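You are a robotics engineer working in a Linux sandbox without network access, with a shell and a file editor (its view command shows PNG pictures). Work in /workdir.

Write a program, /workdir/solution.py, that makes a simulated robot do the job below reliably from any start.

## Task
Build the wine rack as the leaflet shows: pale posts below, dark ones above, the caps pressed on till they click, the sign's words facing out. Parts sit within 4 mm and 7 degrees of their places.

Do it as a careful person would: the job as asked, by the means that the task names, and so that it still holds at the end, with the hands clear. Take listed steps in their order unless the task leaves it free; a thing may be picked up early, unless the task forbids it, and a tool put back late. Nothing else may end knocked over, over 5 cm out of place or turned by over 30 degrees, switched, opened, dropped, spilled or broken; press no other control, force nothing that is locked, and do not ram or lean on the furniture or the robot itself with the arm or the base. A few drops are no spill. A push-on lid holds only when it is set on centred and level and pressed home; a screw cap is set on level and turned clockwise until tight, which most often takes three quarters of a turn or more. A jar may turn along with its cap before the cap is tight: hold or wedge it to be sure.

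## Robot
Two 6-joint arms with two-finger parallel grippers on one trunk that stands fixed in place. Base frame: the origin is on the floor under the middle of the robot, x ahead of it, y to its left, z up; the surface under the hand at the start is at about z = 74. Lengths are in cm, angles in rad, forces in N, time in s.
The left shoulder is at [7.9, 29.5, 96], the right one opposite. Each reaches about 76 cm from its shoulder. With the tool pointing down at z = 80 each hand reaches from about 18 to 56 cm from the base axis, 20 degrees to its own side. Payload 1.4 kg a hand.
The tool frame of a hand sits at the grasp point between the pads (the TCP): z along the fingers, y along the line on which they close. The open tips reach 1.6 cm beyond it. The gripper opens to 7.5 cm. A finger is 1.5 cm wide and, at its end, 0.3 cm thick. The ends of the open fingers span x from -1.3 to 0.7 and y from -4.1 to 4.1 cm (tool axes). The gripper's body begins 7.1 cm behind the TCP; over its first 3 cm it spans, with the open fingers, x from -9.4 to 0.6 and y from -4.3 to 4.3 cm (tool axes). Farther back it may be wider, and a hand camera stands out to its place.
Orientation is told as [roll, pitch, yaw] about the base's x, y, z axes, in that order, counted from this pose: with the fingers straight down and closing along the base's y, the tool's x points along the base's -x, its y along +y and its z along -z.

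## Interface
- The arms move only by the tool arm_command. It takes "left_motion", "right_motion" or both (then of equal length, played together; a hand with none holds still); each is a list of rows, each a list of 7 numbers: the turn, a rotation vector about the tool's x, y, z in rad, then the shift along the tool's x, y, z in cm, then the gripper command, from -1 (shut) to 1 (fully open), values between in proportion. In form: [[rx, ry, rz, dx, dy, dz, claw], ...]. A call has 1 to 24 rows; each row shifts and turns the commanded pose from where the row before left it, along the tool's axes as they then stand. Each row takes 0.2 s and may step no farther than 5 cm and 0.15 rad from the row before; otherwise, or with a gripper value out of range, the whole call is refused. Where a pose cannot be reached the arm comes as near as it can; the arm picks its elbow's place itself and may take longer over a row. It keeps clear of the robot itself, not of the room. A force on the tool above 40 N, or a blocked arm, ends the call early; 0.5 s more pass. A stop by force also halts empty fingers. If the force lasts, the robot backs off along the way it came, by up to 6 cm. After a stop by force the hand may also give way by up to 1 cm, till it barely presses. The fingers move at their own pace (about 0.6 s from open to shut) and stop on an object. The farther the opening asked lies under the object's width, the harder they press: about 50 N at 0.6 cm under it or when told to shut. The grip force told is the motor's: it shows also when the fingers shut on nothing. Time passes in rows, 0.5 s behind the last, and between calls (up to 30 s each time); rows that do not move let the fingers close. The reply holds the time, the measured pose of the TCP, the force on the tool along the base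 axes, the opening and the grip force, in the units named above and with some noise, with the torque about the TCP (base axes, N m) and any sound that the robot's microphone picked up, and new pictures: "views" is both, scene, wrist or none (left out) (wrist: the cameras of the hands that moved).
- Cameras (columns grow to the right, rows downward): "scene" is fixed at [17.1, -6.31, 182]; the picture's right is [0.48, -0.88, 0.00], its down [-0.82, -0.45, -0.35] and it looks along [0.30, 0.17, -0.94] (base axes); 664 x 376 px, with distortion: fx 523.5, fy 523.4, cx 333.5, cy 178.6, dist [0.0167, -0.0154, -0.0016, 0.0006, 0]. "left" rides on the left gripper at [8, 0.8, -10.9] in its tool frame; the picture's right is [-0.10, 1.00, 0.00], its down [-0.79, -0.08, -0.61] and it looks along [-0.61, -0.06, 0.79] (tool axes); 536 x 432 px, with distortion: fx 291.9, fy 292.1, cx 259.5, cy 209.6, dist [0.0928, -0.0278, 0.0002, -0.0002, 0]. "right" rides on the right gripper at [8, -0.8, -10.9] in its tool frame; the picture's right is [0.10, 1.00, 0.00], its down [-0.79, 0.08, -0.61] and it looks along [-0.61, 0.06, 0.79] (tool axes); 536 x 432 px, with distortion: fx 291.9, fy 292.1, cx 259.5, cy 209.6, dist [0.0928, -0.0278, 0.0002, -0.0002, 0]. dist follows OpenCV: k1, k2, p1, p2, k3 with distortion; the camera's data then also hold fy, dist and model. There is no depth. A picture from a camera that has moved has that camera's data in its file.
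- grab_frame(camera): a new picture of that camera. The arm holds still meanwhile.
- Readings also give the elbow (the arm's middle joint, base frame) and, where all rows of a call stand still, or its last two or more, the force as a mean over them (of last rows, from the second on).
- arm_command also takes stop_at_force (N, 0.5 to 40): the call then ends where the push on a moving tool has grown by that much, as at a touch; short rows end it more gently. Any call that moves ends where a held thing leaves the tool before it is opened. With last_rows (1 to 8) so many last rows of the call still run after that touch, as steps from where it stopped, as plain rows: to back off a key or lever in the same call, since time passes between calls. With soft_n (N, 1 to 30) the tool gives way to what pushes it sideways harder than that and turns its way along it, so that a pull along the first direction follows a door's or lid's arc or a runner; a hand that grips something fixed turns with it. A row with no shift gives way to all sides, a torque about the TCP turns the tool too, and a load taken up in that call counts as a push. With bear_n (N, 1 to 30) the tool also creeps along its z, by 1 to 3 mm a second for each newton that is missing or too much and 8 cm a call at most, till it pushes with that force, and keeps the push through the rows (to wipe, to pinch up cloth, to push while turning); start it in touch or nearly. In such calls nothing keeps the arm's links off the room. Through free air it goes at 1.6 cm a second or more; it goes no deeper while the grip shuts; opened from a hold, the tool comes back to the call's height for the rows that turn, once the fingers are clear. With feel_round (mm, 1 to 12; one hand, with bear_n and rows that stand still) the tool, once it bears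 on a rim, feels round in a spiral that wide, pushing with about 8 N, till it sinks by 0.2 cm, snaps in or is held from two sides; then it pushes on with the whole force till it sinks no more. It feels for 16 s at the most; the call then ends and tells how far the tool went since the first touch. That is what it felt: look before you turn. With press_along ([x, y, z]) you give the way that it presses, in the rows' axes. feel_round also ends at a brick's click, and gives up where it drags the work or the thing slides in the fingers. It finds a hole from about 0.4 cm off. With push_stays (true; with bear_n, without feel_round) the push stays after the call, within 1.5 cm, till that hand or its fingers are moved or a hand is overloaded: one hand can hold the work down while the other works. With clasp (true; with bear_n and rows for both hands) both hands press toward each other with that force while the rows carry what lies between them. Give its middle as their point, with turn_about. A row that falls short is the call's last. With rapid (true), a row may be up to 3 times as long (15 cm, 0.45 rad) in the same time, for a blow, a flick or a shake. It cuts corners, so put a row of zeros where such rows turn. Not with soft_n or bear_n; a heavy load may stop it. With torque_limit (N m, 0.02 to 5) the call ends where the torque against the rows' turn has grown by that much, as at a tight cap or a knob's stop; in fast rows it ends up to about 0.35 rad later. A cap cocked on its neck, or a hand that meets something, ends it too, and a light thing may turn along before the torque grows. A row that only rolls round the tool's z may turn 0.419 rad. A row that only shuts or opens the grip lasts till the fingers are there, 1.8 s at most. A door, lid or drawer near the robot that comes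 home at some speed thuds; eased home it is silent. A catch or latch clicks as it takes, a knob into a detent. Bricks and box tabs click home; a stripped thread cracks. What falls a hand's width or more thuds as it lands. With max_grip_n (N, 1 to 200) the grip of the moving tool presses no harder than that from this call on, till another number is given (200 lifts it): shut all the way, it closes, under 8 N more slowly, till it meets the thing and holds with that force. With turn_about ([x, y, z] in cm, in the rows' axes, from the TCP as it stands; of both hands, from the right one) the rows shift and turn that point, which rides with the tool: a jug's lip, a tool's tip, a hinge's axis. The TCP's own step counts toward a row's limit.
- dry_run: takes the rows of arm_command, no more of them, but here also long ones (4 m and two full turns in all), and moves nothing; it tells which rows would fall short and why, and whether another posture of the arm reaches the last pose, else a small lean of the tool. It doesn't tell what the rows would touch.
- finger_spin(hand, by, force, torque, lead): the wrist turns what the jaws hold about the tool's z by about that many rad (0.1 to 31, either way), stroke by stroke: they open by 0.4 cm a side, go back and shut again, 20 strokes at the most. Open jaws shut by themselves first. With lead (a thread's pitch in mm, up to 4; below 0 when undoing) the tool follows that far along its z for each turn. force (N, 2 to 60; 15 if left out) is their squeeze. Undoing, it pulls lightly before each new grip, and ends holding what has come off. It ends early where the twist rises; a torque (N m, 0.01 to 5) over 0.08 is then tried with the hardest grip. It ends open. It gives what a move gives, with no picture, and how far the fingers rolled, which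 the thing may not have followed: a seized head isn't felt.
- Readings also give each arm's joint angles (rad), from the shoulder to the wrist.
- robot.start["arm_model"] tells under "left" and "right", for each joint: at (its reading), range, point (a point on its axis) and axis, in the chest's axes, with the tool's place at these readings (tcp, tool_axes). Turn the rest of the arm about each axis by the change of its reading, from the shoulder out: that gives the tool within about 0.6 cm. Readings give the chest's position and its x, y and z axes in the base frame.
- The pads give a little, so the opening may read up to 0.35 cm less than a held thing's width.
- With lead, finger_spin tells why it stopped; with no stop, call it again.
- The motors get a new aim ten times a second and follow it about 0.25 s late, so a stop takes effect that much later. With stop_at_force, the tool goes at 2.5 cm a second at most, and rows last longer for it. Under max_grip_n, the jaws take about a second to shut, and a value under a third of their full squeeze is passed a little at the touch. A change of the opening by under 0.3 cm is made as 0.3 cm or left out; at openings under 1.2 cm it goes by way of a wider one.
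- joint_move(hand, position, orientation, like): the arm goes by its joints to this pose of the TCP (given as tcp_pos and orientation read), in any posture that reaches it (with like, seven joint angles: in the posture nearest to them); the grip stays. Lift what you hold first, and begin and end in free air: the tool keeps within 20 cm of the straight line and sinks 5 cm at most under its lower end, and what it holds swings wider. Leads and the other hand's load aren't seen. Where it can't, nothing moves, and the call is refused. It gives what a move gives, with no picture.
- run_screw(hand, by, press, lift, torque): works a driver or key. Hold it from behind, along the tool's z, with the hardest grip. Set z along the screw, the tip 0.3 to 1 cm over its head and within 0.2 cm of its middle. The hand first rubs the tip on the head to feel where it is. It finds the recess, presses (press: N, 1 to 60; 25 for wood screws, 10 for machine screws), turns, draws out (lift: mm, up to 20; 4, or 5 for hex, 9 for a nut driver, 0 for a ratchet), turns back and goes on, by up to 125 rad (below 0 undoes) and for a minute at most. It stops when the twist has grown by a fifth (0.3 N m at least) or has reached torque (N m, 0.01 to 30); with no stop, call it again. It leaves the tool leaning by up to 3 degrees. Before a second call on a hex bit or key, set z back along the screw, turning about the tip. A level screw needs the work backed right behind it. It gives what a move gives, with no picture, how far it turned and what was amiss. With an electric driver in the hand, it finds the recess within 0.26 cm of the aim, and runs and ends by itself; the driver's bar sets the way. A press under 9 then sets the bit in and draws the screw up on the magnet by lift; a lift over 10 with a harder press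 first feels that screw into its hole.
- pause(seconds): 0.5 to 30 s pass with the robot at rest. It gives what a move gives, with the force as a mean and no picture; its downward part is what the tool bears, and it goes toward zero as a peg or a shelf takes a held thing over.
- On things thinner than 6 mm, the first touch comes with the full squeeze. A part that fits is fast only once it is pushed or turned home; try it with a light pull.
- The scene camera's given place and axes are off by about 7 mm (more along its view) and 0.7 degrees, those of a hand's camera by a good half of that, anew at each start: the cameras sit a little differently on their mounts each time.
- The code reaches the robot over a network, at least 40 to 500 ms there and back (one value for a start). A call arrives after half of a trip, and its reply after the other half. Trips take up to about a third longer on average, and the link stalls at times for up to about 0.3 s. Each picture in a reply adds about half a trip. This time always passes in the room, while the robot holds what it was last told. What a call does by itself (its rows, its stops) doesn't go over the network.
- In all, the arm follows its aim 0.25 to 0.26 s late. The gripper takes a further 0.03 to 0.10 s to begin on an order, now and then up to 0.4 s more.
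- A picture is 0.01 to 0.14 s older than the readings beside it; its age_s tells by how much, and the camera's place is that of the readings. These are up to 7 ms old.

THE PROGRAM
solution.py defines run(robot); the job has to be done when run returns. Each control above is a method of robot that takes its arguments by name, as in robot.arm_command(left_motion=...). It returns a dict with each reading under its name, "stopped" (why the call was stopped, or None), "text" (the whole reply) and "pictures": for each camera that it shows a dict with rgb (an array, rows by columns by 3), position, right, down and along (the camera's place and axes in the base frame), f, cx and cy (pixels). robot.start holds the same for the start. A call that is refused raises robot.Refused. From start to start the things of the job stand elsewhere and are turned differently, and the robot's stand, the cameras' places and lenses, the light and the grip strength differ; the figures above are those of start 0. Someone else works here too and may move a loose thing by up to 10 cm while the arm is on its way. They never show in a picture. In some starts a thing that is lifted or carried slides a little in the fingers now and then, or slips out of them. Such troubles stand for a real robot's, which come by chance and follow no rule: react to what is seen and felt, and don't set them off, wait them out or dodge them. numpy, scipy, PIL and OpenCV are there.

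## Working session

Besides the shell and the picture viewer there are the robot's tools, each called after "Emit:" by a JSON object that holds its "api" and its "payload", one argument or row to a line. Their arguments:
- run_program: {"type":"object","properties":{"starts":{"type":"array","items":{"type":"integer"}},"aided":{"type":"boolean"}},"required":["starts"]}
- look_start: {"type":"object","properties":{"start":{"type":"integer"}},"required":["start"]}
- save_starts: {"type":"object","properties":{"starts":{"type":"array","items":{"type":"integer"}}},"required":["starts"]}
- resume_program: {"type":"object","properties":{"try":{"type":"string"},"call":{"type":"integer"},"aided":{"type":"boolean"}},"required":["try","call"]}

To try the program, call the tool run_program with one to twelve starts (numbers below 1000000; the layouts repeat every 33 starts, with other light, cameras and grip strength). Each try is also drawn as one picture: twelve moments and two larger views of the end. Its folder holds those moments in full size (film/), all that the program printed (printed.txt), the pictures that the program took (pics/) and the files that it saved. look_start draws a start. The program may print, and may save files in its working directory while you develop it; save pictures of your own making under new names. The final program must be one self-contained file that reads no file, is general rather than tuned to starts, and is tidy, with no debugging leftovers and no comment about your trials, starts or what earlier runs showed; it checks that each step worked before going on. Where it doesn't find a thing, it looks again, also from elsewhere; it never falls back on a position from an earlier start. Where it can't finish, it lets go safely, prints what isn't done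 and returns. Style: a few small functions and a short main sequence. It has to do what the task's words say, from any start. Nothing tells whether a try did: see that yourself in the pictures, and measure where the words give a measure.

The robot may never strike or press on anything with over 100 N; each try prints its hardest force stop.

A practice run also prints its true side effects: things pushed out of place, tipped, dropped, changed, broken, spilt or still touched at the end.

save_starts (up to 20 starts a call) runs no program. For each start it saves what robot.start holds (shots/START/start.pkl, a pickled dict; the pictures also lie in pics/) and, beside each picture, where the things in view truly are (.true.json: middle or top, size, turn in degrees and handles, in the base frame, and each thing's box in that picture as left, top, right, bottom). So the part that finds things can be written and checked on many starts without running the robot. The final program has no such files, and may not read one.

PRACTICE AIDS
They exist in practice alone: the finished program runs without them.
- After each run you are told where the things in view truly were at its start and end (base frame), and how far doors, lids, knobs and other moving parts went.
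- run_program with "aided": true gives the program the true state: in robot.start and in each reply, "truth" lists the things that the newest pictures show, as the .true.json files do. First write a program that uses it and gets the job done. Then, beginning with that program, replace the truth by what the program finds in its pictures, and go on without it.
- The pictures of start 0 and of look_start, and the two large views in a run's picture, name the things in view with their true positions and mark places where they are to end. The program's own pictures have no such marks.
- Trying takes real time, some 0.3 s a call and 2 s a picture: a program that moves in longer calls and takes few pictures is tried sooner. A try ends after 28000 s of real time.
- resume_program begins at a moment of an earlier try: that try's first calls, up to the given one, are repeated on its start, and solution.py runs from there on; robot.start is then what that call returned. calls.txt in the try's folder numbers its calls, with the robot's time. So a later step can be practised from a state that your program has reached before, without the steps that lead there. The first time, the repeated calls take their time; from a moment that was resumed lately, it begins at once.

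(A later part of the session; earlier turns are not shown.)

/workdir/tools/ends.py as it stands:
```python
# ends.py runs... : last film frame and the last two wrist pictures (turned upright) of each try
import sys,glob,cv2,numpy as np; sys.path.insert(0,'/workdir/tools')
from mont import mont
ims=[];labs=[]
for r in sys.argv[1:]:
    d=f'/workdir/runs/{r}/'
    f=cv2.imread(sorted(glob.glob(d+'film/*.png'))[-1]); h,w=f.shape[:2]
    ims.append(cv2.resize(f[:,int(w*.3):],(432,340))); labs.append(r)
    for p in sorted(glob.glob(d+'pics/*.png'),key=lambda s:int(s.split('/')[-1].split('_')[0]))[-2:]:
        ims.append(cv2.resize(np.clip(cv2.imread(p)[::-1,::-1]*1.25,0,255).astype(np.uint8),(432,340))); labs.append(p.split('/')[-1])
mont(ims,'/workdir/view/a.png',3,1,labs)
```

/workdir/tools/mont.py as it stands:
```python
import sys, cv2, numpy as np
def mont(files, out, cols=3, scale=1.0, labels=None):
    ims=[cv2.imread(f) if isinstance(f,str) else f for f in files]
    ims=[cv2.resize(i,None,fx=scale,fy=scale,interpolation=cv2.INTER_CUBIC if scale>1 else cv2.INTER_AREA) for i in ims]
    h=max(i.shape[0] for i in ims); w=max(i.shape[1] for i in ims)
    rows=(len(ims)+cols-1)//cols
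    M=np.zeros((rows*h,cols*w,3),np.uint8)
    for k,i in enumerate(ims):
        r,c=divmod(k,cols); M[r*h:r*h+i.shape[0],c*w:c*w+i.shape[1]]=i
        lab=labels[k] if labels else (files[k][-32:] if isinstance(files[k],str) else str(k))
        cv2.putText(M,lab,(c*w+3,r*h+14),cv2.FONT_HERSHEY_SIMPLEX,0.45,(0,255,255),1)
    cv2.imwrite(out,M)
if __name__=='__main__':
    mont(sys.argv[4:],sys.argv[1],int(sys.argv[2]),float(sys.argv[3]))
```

View /workdir/view/e1.png

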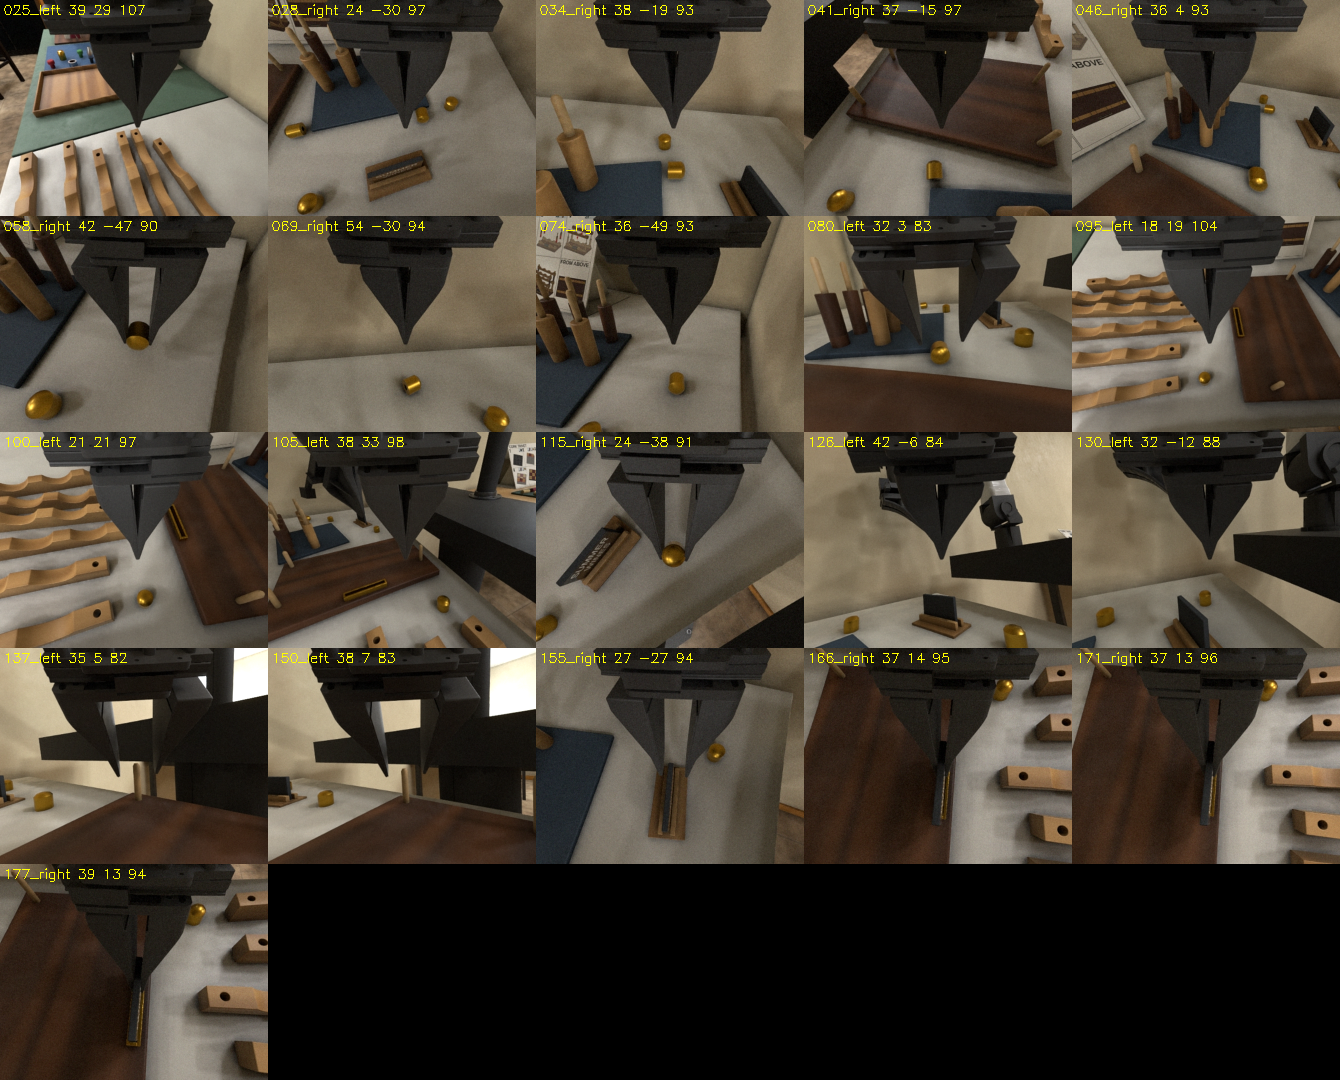

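View /workdir/view/e2.png

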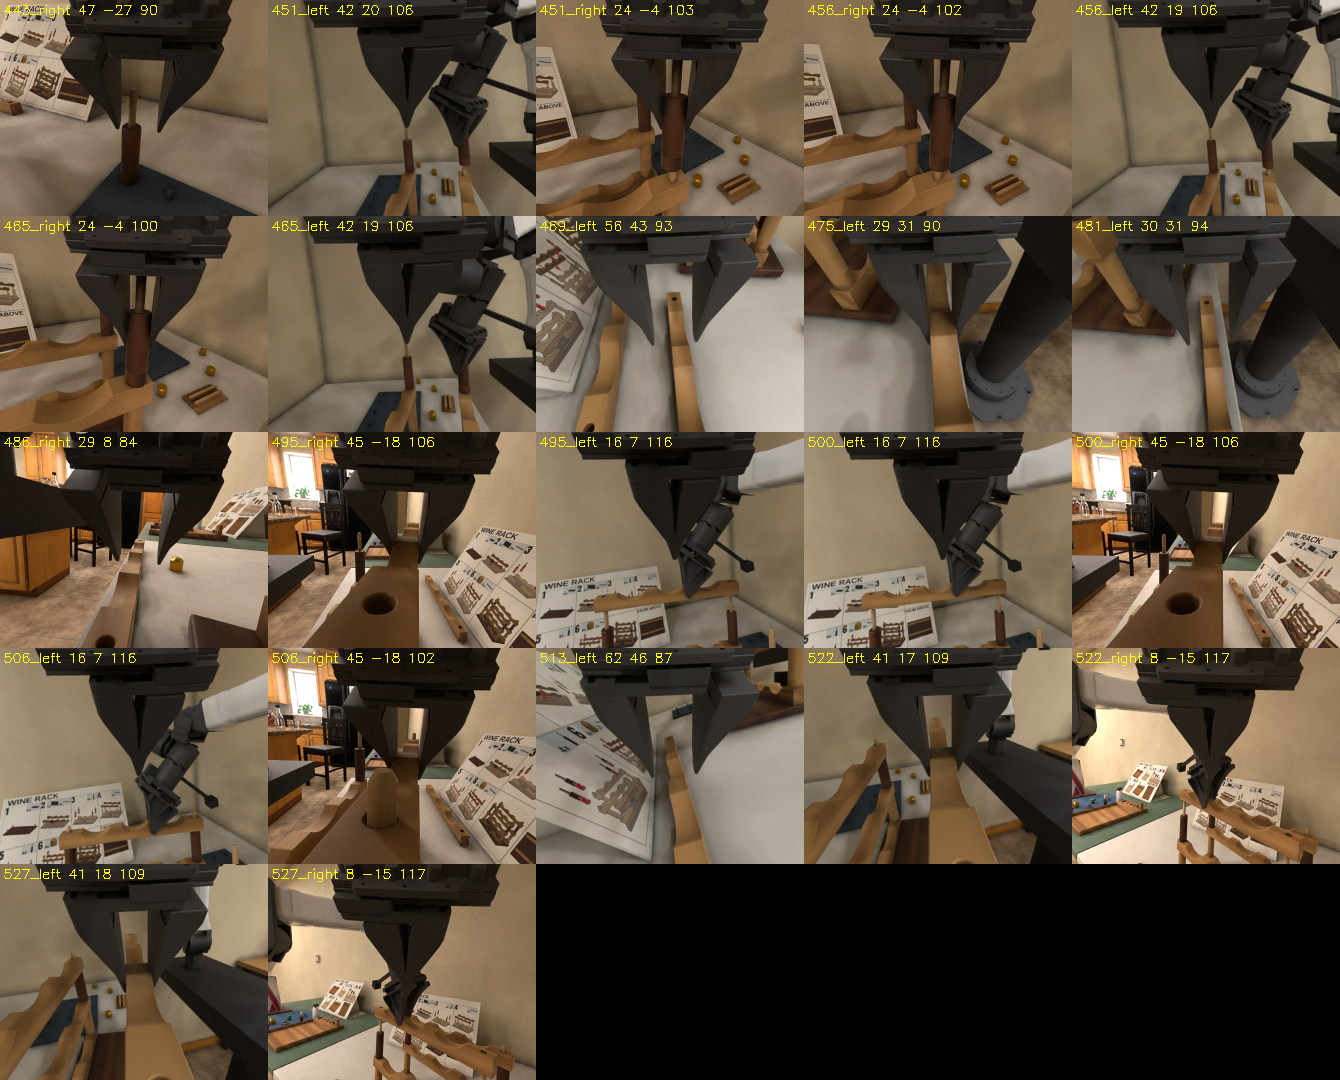

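Emit:
{"api": "run_program", "payload": {
  "starts": [141,145,153]
}}

```text
start 141: the program ran to its end; ended at 1065 s after 499 calls; force stops 0; side effects: none; picture: runs/045_start141/film.png
truly, at the start (base frame, cm): rack base middle [41.4, 3.2, 77.0], turned -171.0 degrees; scalloped rail middle [26.4, 36.0, 75.4], turned -84.0 degrees; scalloped rail middle [33.1, 43.0, 75.4], turned -90.0 degrees; scalloped rail middle [39.4, 39.4, 75.4], turned -89.0 degrees; scalloped rail middle [46.7, 40.7, 75.4], turned -92.0 degrees; scalloped rail middle [51.6, 40.3, 75.4], turned -88.0 degrees; scalloped rail middle [57.7, 41.2, 75.4], turned -95.0 degrees; dark post middle [55.0, -16.7, 80.6], turned -90.0 degrees; dark post middle [55.0, -21.9, 80.6], turned -90.0 degrees; dark post middle [55.0, -27.1, 80.6], turned -90.0 degrees; dark post middle [55.0, -32.3, 80.6], turned -90.0 degrees; pale post middle [49.0, -16.7, 80.6], turned -90.0 degrees; pale post middle [49.0, -21.9, 80.6], turned -90.0 degrees; pale post middle [49.0, -27.1, 80.6], turned -90.0 degrees; pale post middle [49.0, -32.3, 80.6], turned -90.0 degrees; slate sign middle [35.4, -27.1, 76.5], turned -94.0 degrees
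truly, at the end (base frame, cm): rack base middle [38.9, 4.1, 77.0], turned 180.0 degrees; scalloped rail middle [38.9, 8.7, 77.2], turned -1.0 degrees; scalloped rail middle [38.8, -3.3, 77.2], turned 180.0 degrees; scalloped rail middle [39.0, 8.7, 87.4], turned 180.0 degrees; scalloped rail middle [38.9, -3.3, 87.4], turned 180.0 degrees; scalloped rail middle [39.0, 8.7, 97.6], turned 180.0 degrees; scalloped rail middle [38.9, -3.3, 97.6], turned 180.0 degrees; dark post middle [24.9, -3.2, 94.6], turned -94.0 degrees; dark post middle [52.9, -3.3, 94.6], turned -152.0 degrees; dark post middle [53.0, 8.6, 94.6], turned -93.0 degrees; pale post middle [53.0, 8.6, 84.4], turned 28.0 degrees; pale post middle [52.9, -3.3, 84.4], turned -11.0 degrees; pale post middle [24.9, -3.2, 84.4], turned 47.0 degrees; slate sign middle [38.9, 12.6, 77.9], turned 180.0 degrees; brass cap middle [52.9, -3.3, 100.2], turned -30.0 degrees; brass cap middle [53.0, 8.6, 100.2], turned -102.0 degrees
The rack is built.

start 145: the program ran to its end; ended at 1286 s after 577 calls; force stops 0; side effects: none; picture: runs/045_start145/film.png
truly, at the start (base frame, cm): rack base middle [37.0, 12.3, 77.0], turned 159.0 degrees; scalloped rail middle [23.1, 45.9, 75.4], turned -92.0 degrees; scalloped rail middle [29.1, 48.9, 75.4], turned -92.0 degrees; scalloped rail middle [35.7, 54.8, 75.4], turned 83.0 degrees; scalloped rail middle [46.4, 47.9, 75.4], turned 96.0 degrees; scalloped rail middle [58.6, 49.7, 75.4], turned 88.0 degrees; scalloped rail middle [53.7, 47.8, 75.4], turned -90.0 degrees; dark post middle [50.0, -11.7, 80.6], turned -90.0 degrees; dark post middle [50.0, -16.9, 80.6], turned -90.0 degrees; dark post middle [50.0, -22.1, 80.6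], turned -90.0 degrees; dark post middle [50.0, -27.3, 80.6], turned -90.0 degrees; pale post middle [44.0, -11.7, 80.6], turned -90.0 degrees; pale post middle [44.0, -16.9, 80.6], turned -90.0 degrees; pale post middle [44.0, -22.1, 80.6], turned -90.0 degrees; pale post middle [44.0, -27.3, 80.6], turned -90.0 degrees; slate sign middle [27.5, -19.2, 76.5], turned -90.0 degrees
truly, at the end (base frame, cm): rack base middle [37.0, 12.3, 77.0], turned 159.0 degrees; scalloped rail middle [38.6, 16.6, 77.2], turned 159.0 degrees; scalloped rail middle [34.4, 5.4, 77.2], turned 159.0 degrees; scalloped rail middle [38.7, 16.7, 87.4], turned -21.0 degrees; scalloped rail middle [34.5, 5.5, 87.4], turned -21.0 degrees; scalloped rail middle [34.5, 5.5, 97.6], turned -21.0 degrees; scalloped rail middle [38.7, 16.7, 97.6], turned 159.0 degrees; dark post middle [51.8, 11.6, 94.6], turned -132.0 degrees; dark post middle [47.6, 0.5, 94.6], turned -31.0 degrees; dark post middle [25.6, 21.7, 94.6], turned 69.0 degrees; dark post middle [21.4, 10.4, 94.6], turned 110.0 degrees; pale post middle [51.8, 11.7, 84.4], turned 28.0 degrees; pale post middle [47.6, 0.4, 84.4], turned -11.0 degrees; pale post middle [25.6, 21.6, 84.4], turned 88.0 degrees; pale post middle [21.4, 10.4, 84.4], turned 148.0 degrees; slate sign middle [40.0, 20.3, 77.9], turned 159.0 degrees
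The rack is built.

start 153: the program ran to its end; ended at 1391 s after 547 calls; force stops 0; side effects: none; picture: runs/045_start153/film.png
truly, at the start (base frame, cm): rack base middle [47.5, -1.2, 77.0], turned -91.0 degrees; scalloped rail middle [27.9, 34.9, 75.4], turned -95.0 degrees; scalloped rail middle [34.7, 36.8, 75.4], turned -84.0 degrees; scalloped rail middle [40.9, 38.2, 75.4], turned -88.0 degrees; scalloped rail middle [45.7, 36.0, 75.4], turned -91.0 degrees; scalloped rail middle [52.6, 33.0, 75.4], turned -83.0 degrees; scalloped rail middle [60.9, 33.0, 75.4], turned 93.0 degrees; dark post middle [55.0, -21.7, 80.6], turned -90.0 degrees; dark post middle [55.0, -26.9, 80.6], turned -90.0 degrees; dark post middle [55.0, -32.1, 80.6], turned -90.0 degrees; dark post middle [55.0, -37.3, 80.6], turned -90.0 degrees; pale post middle [49.0, -21.7, 80.6], turned -90.0 degrees; pale post middle [49.0, -26.9, 80.6], turned -90.0 degrees; pale post middle [49.0, -32.1, 80.6], turned -90.0 degrees; pale post middle [49.0, -37.3, 80.6], turned -90.0 degrees; slate sign middle [34.9, -31.5, 76.5], turned -92.0 degrees
truly, at the end (base frame, cm): rack base middle [44.4, -0.3, 77.0], turned -102.0 degrees; scalloped rail middle [51.6, -1.8, 77.2], turned -102.0 degrees; scalloped rail middle [39.8, 0.6, 77.2], turned -102.0 degrees; scalloped rail middle [51.6, -1.7, 87.4], turned -102.0 degrees; scalloped rail middle [39.9, 0.7, 87.4], turned 78.0 degrees; scalloped rail middle [51.6, -1.7, 97.6], turned -102.0 degrees; scalloped rail middle [39.9, 0.6, 97.6], turned 78.0 degrees; dark post middle [37.0, -13.1, 94.6], turned -171.0 degrees; dark post middle [48.7, -15.4, 94.6], turned -93.0 degrees; dark post middle [42.8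, 14.4, 94.6], turned -113.0 degrees; dark post middle [54.5, 12.0, 94.6], turned -71.0 degrees; pale post middle [54.5, 12.0, 84.4], turned 46.0 degrees; pale post middle [42.7, 14.4, 84.4], turned 46.0 degrees; pale post middle [37.0, -13.0, 84.4], turned 127.0 degrees; pale post middle [48.7, -15.4, 84.4], turned 66.0 degrees; slate sign middle [36.1, 1.6, 77.9], turned -102.0 degrees
The rack is built.
```

```bash
cd /workdir; python3 tools/ends.py 045_start141 045_start145 045_start153; cp view/a.png view/e1.png; python3 - <<'E'
import sys,glob,cv2,numpy as np; sys.path.insert(0,'tools')
from mont import mont
ims=[];labs=[]
for d in sorted(glob.glob('runs/045_*')):
    for f in sorted(glob.glob(d+'/film/*.png'))[4:11]:
        im=cv2.imread(f); h,w=im.shape[:2]
        ims.append(cv2.resize(np.clip(im[:int(h*.9),int(w*.2):int(w*.85)]*1.4,0,255).astype(np.uint8),(277,240),interpolation=cv2.INTER_AREA)); labs.append(d[-3:]+' '+f.split('_')[-1][:-4])
mont(ims,'view/f0.png',7,1,labs)
E
cmp solution.py final_041.py && cmp solution.py runs/045_start153/solution.py && echo unchanged
```

```text
unchanged
```

View /workdir/view/e1.png

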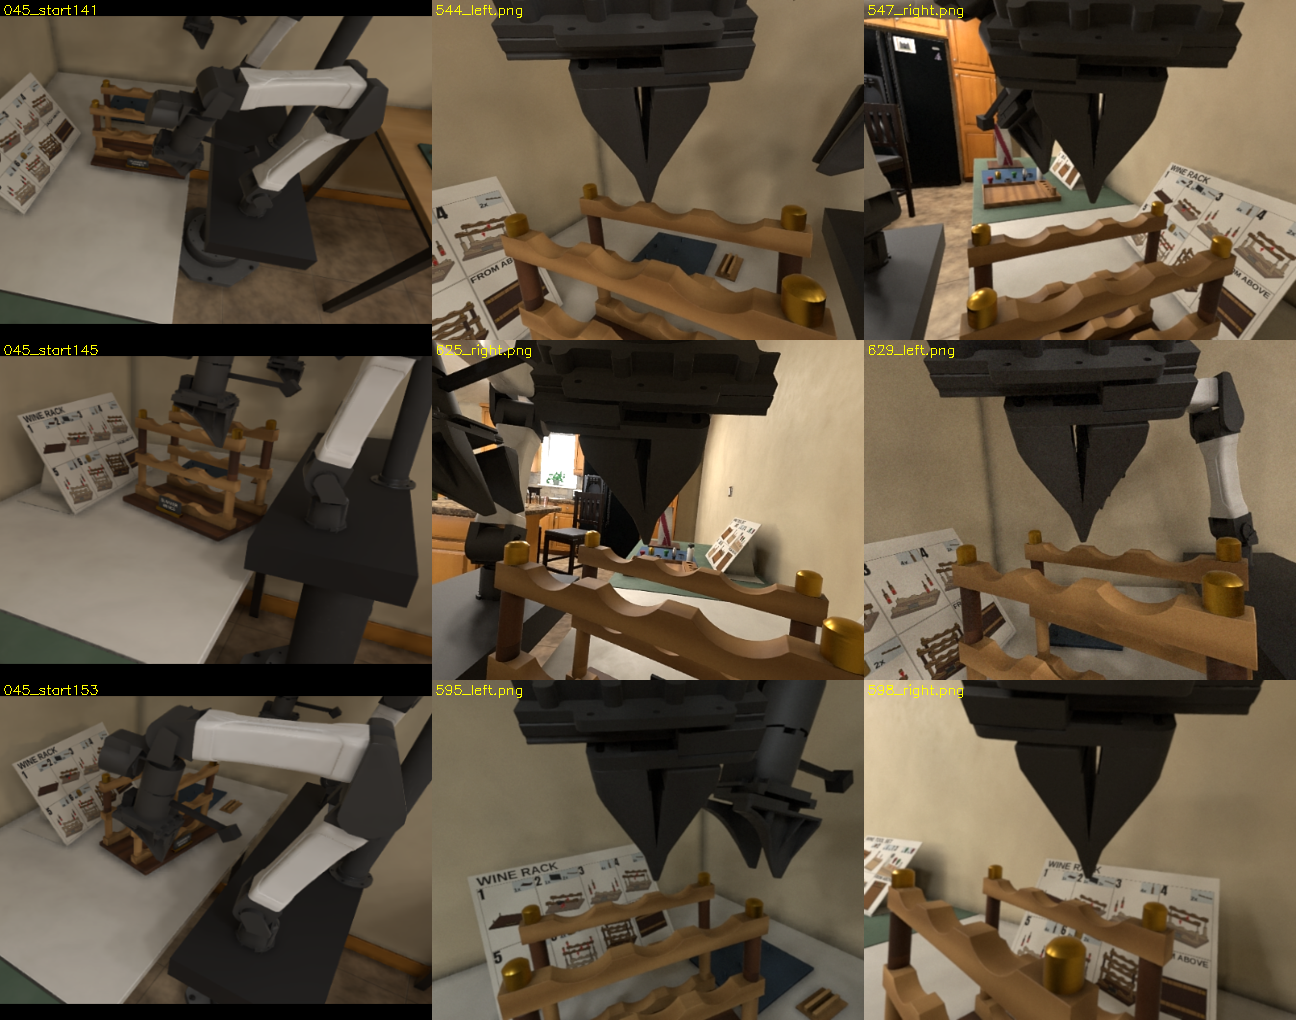

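View /workdir/view/f0.png

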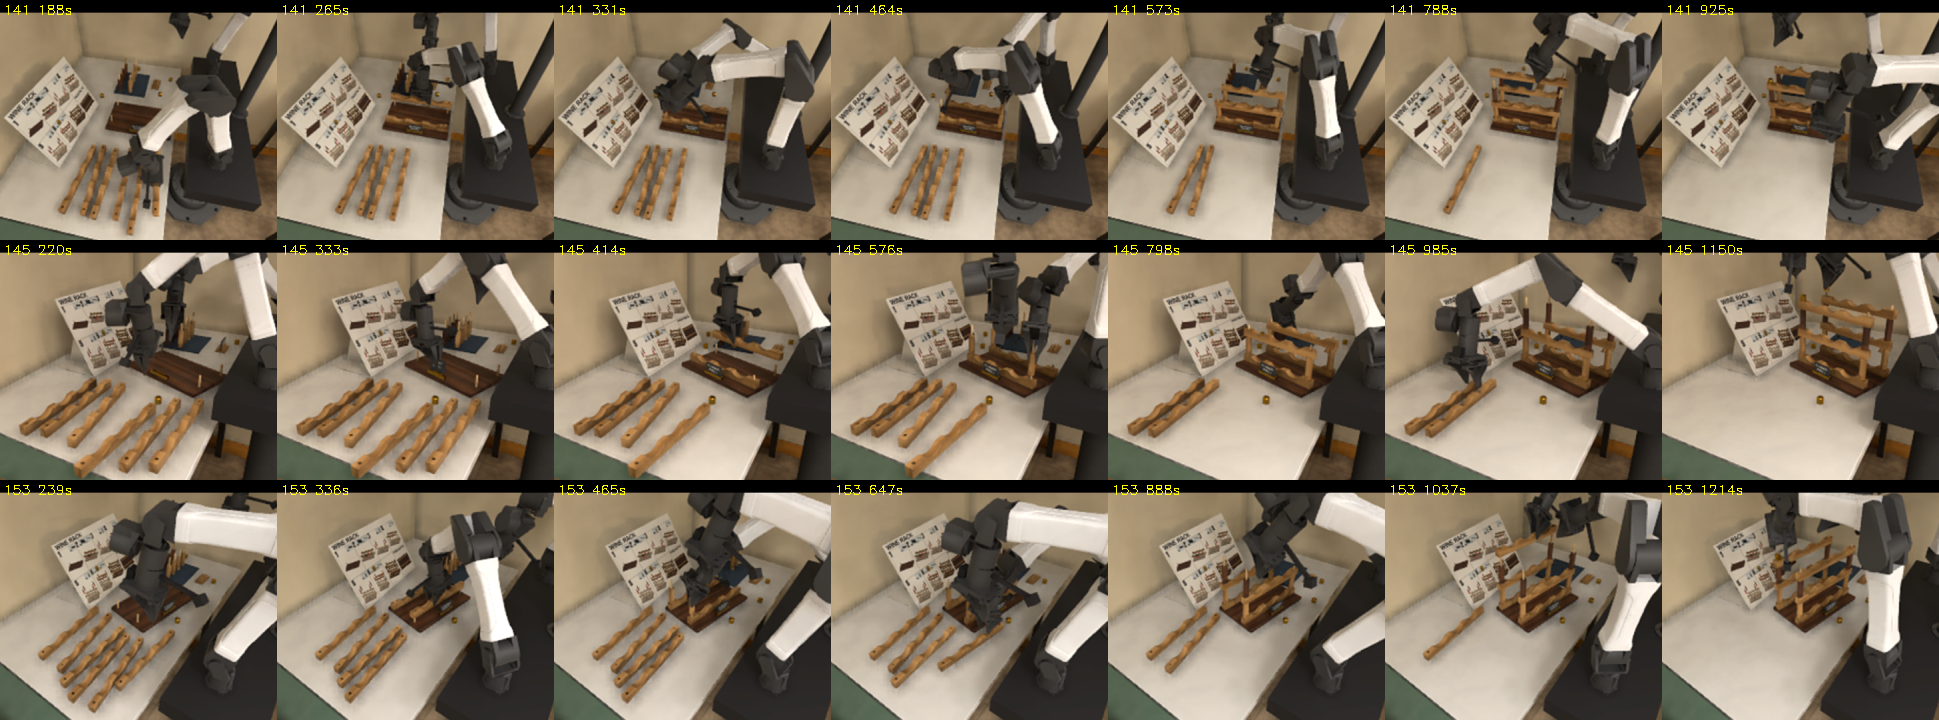

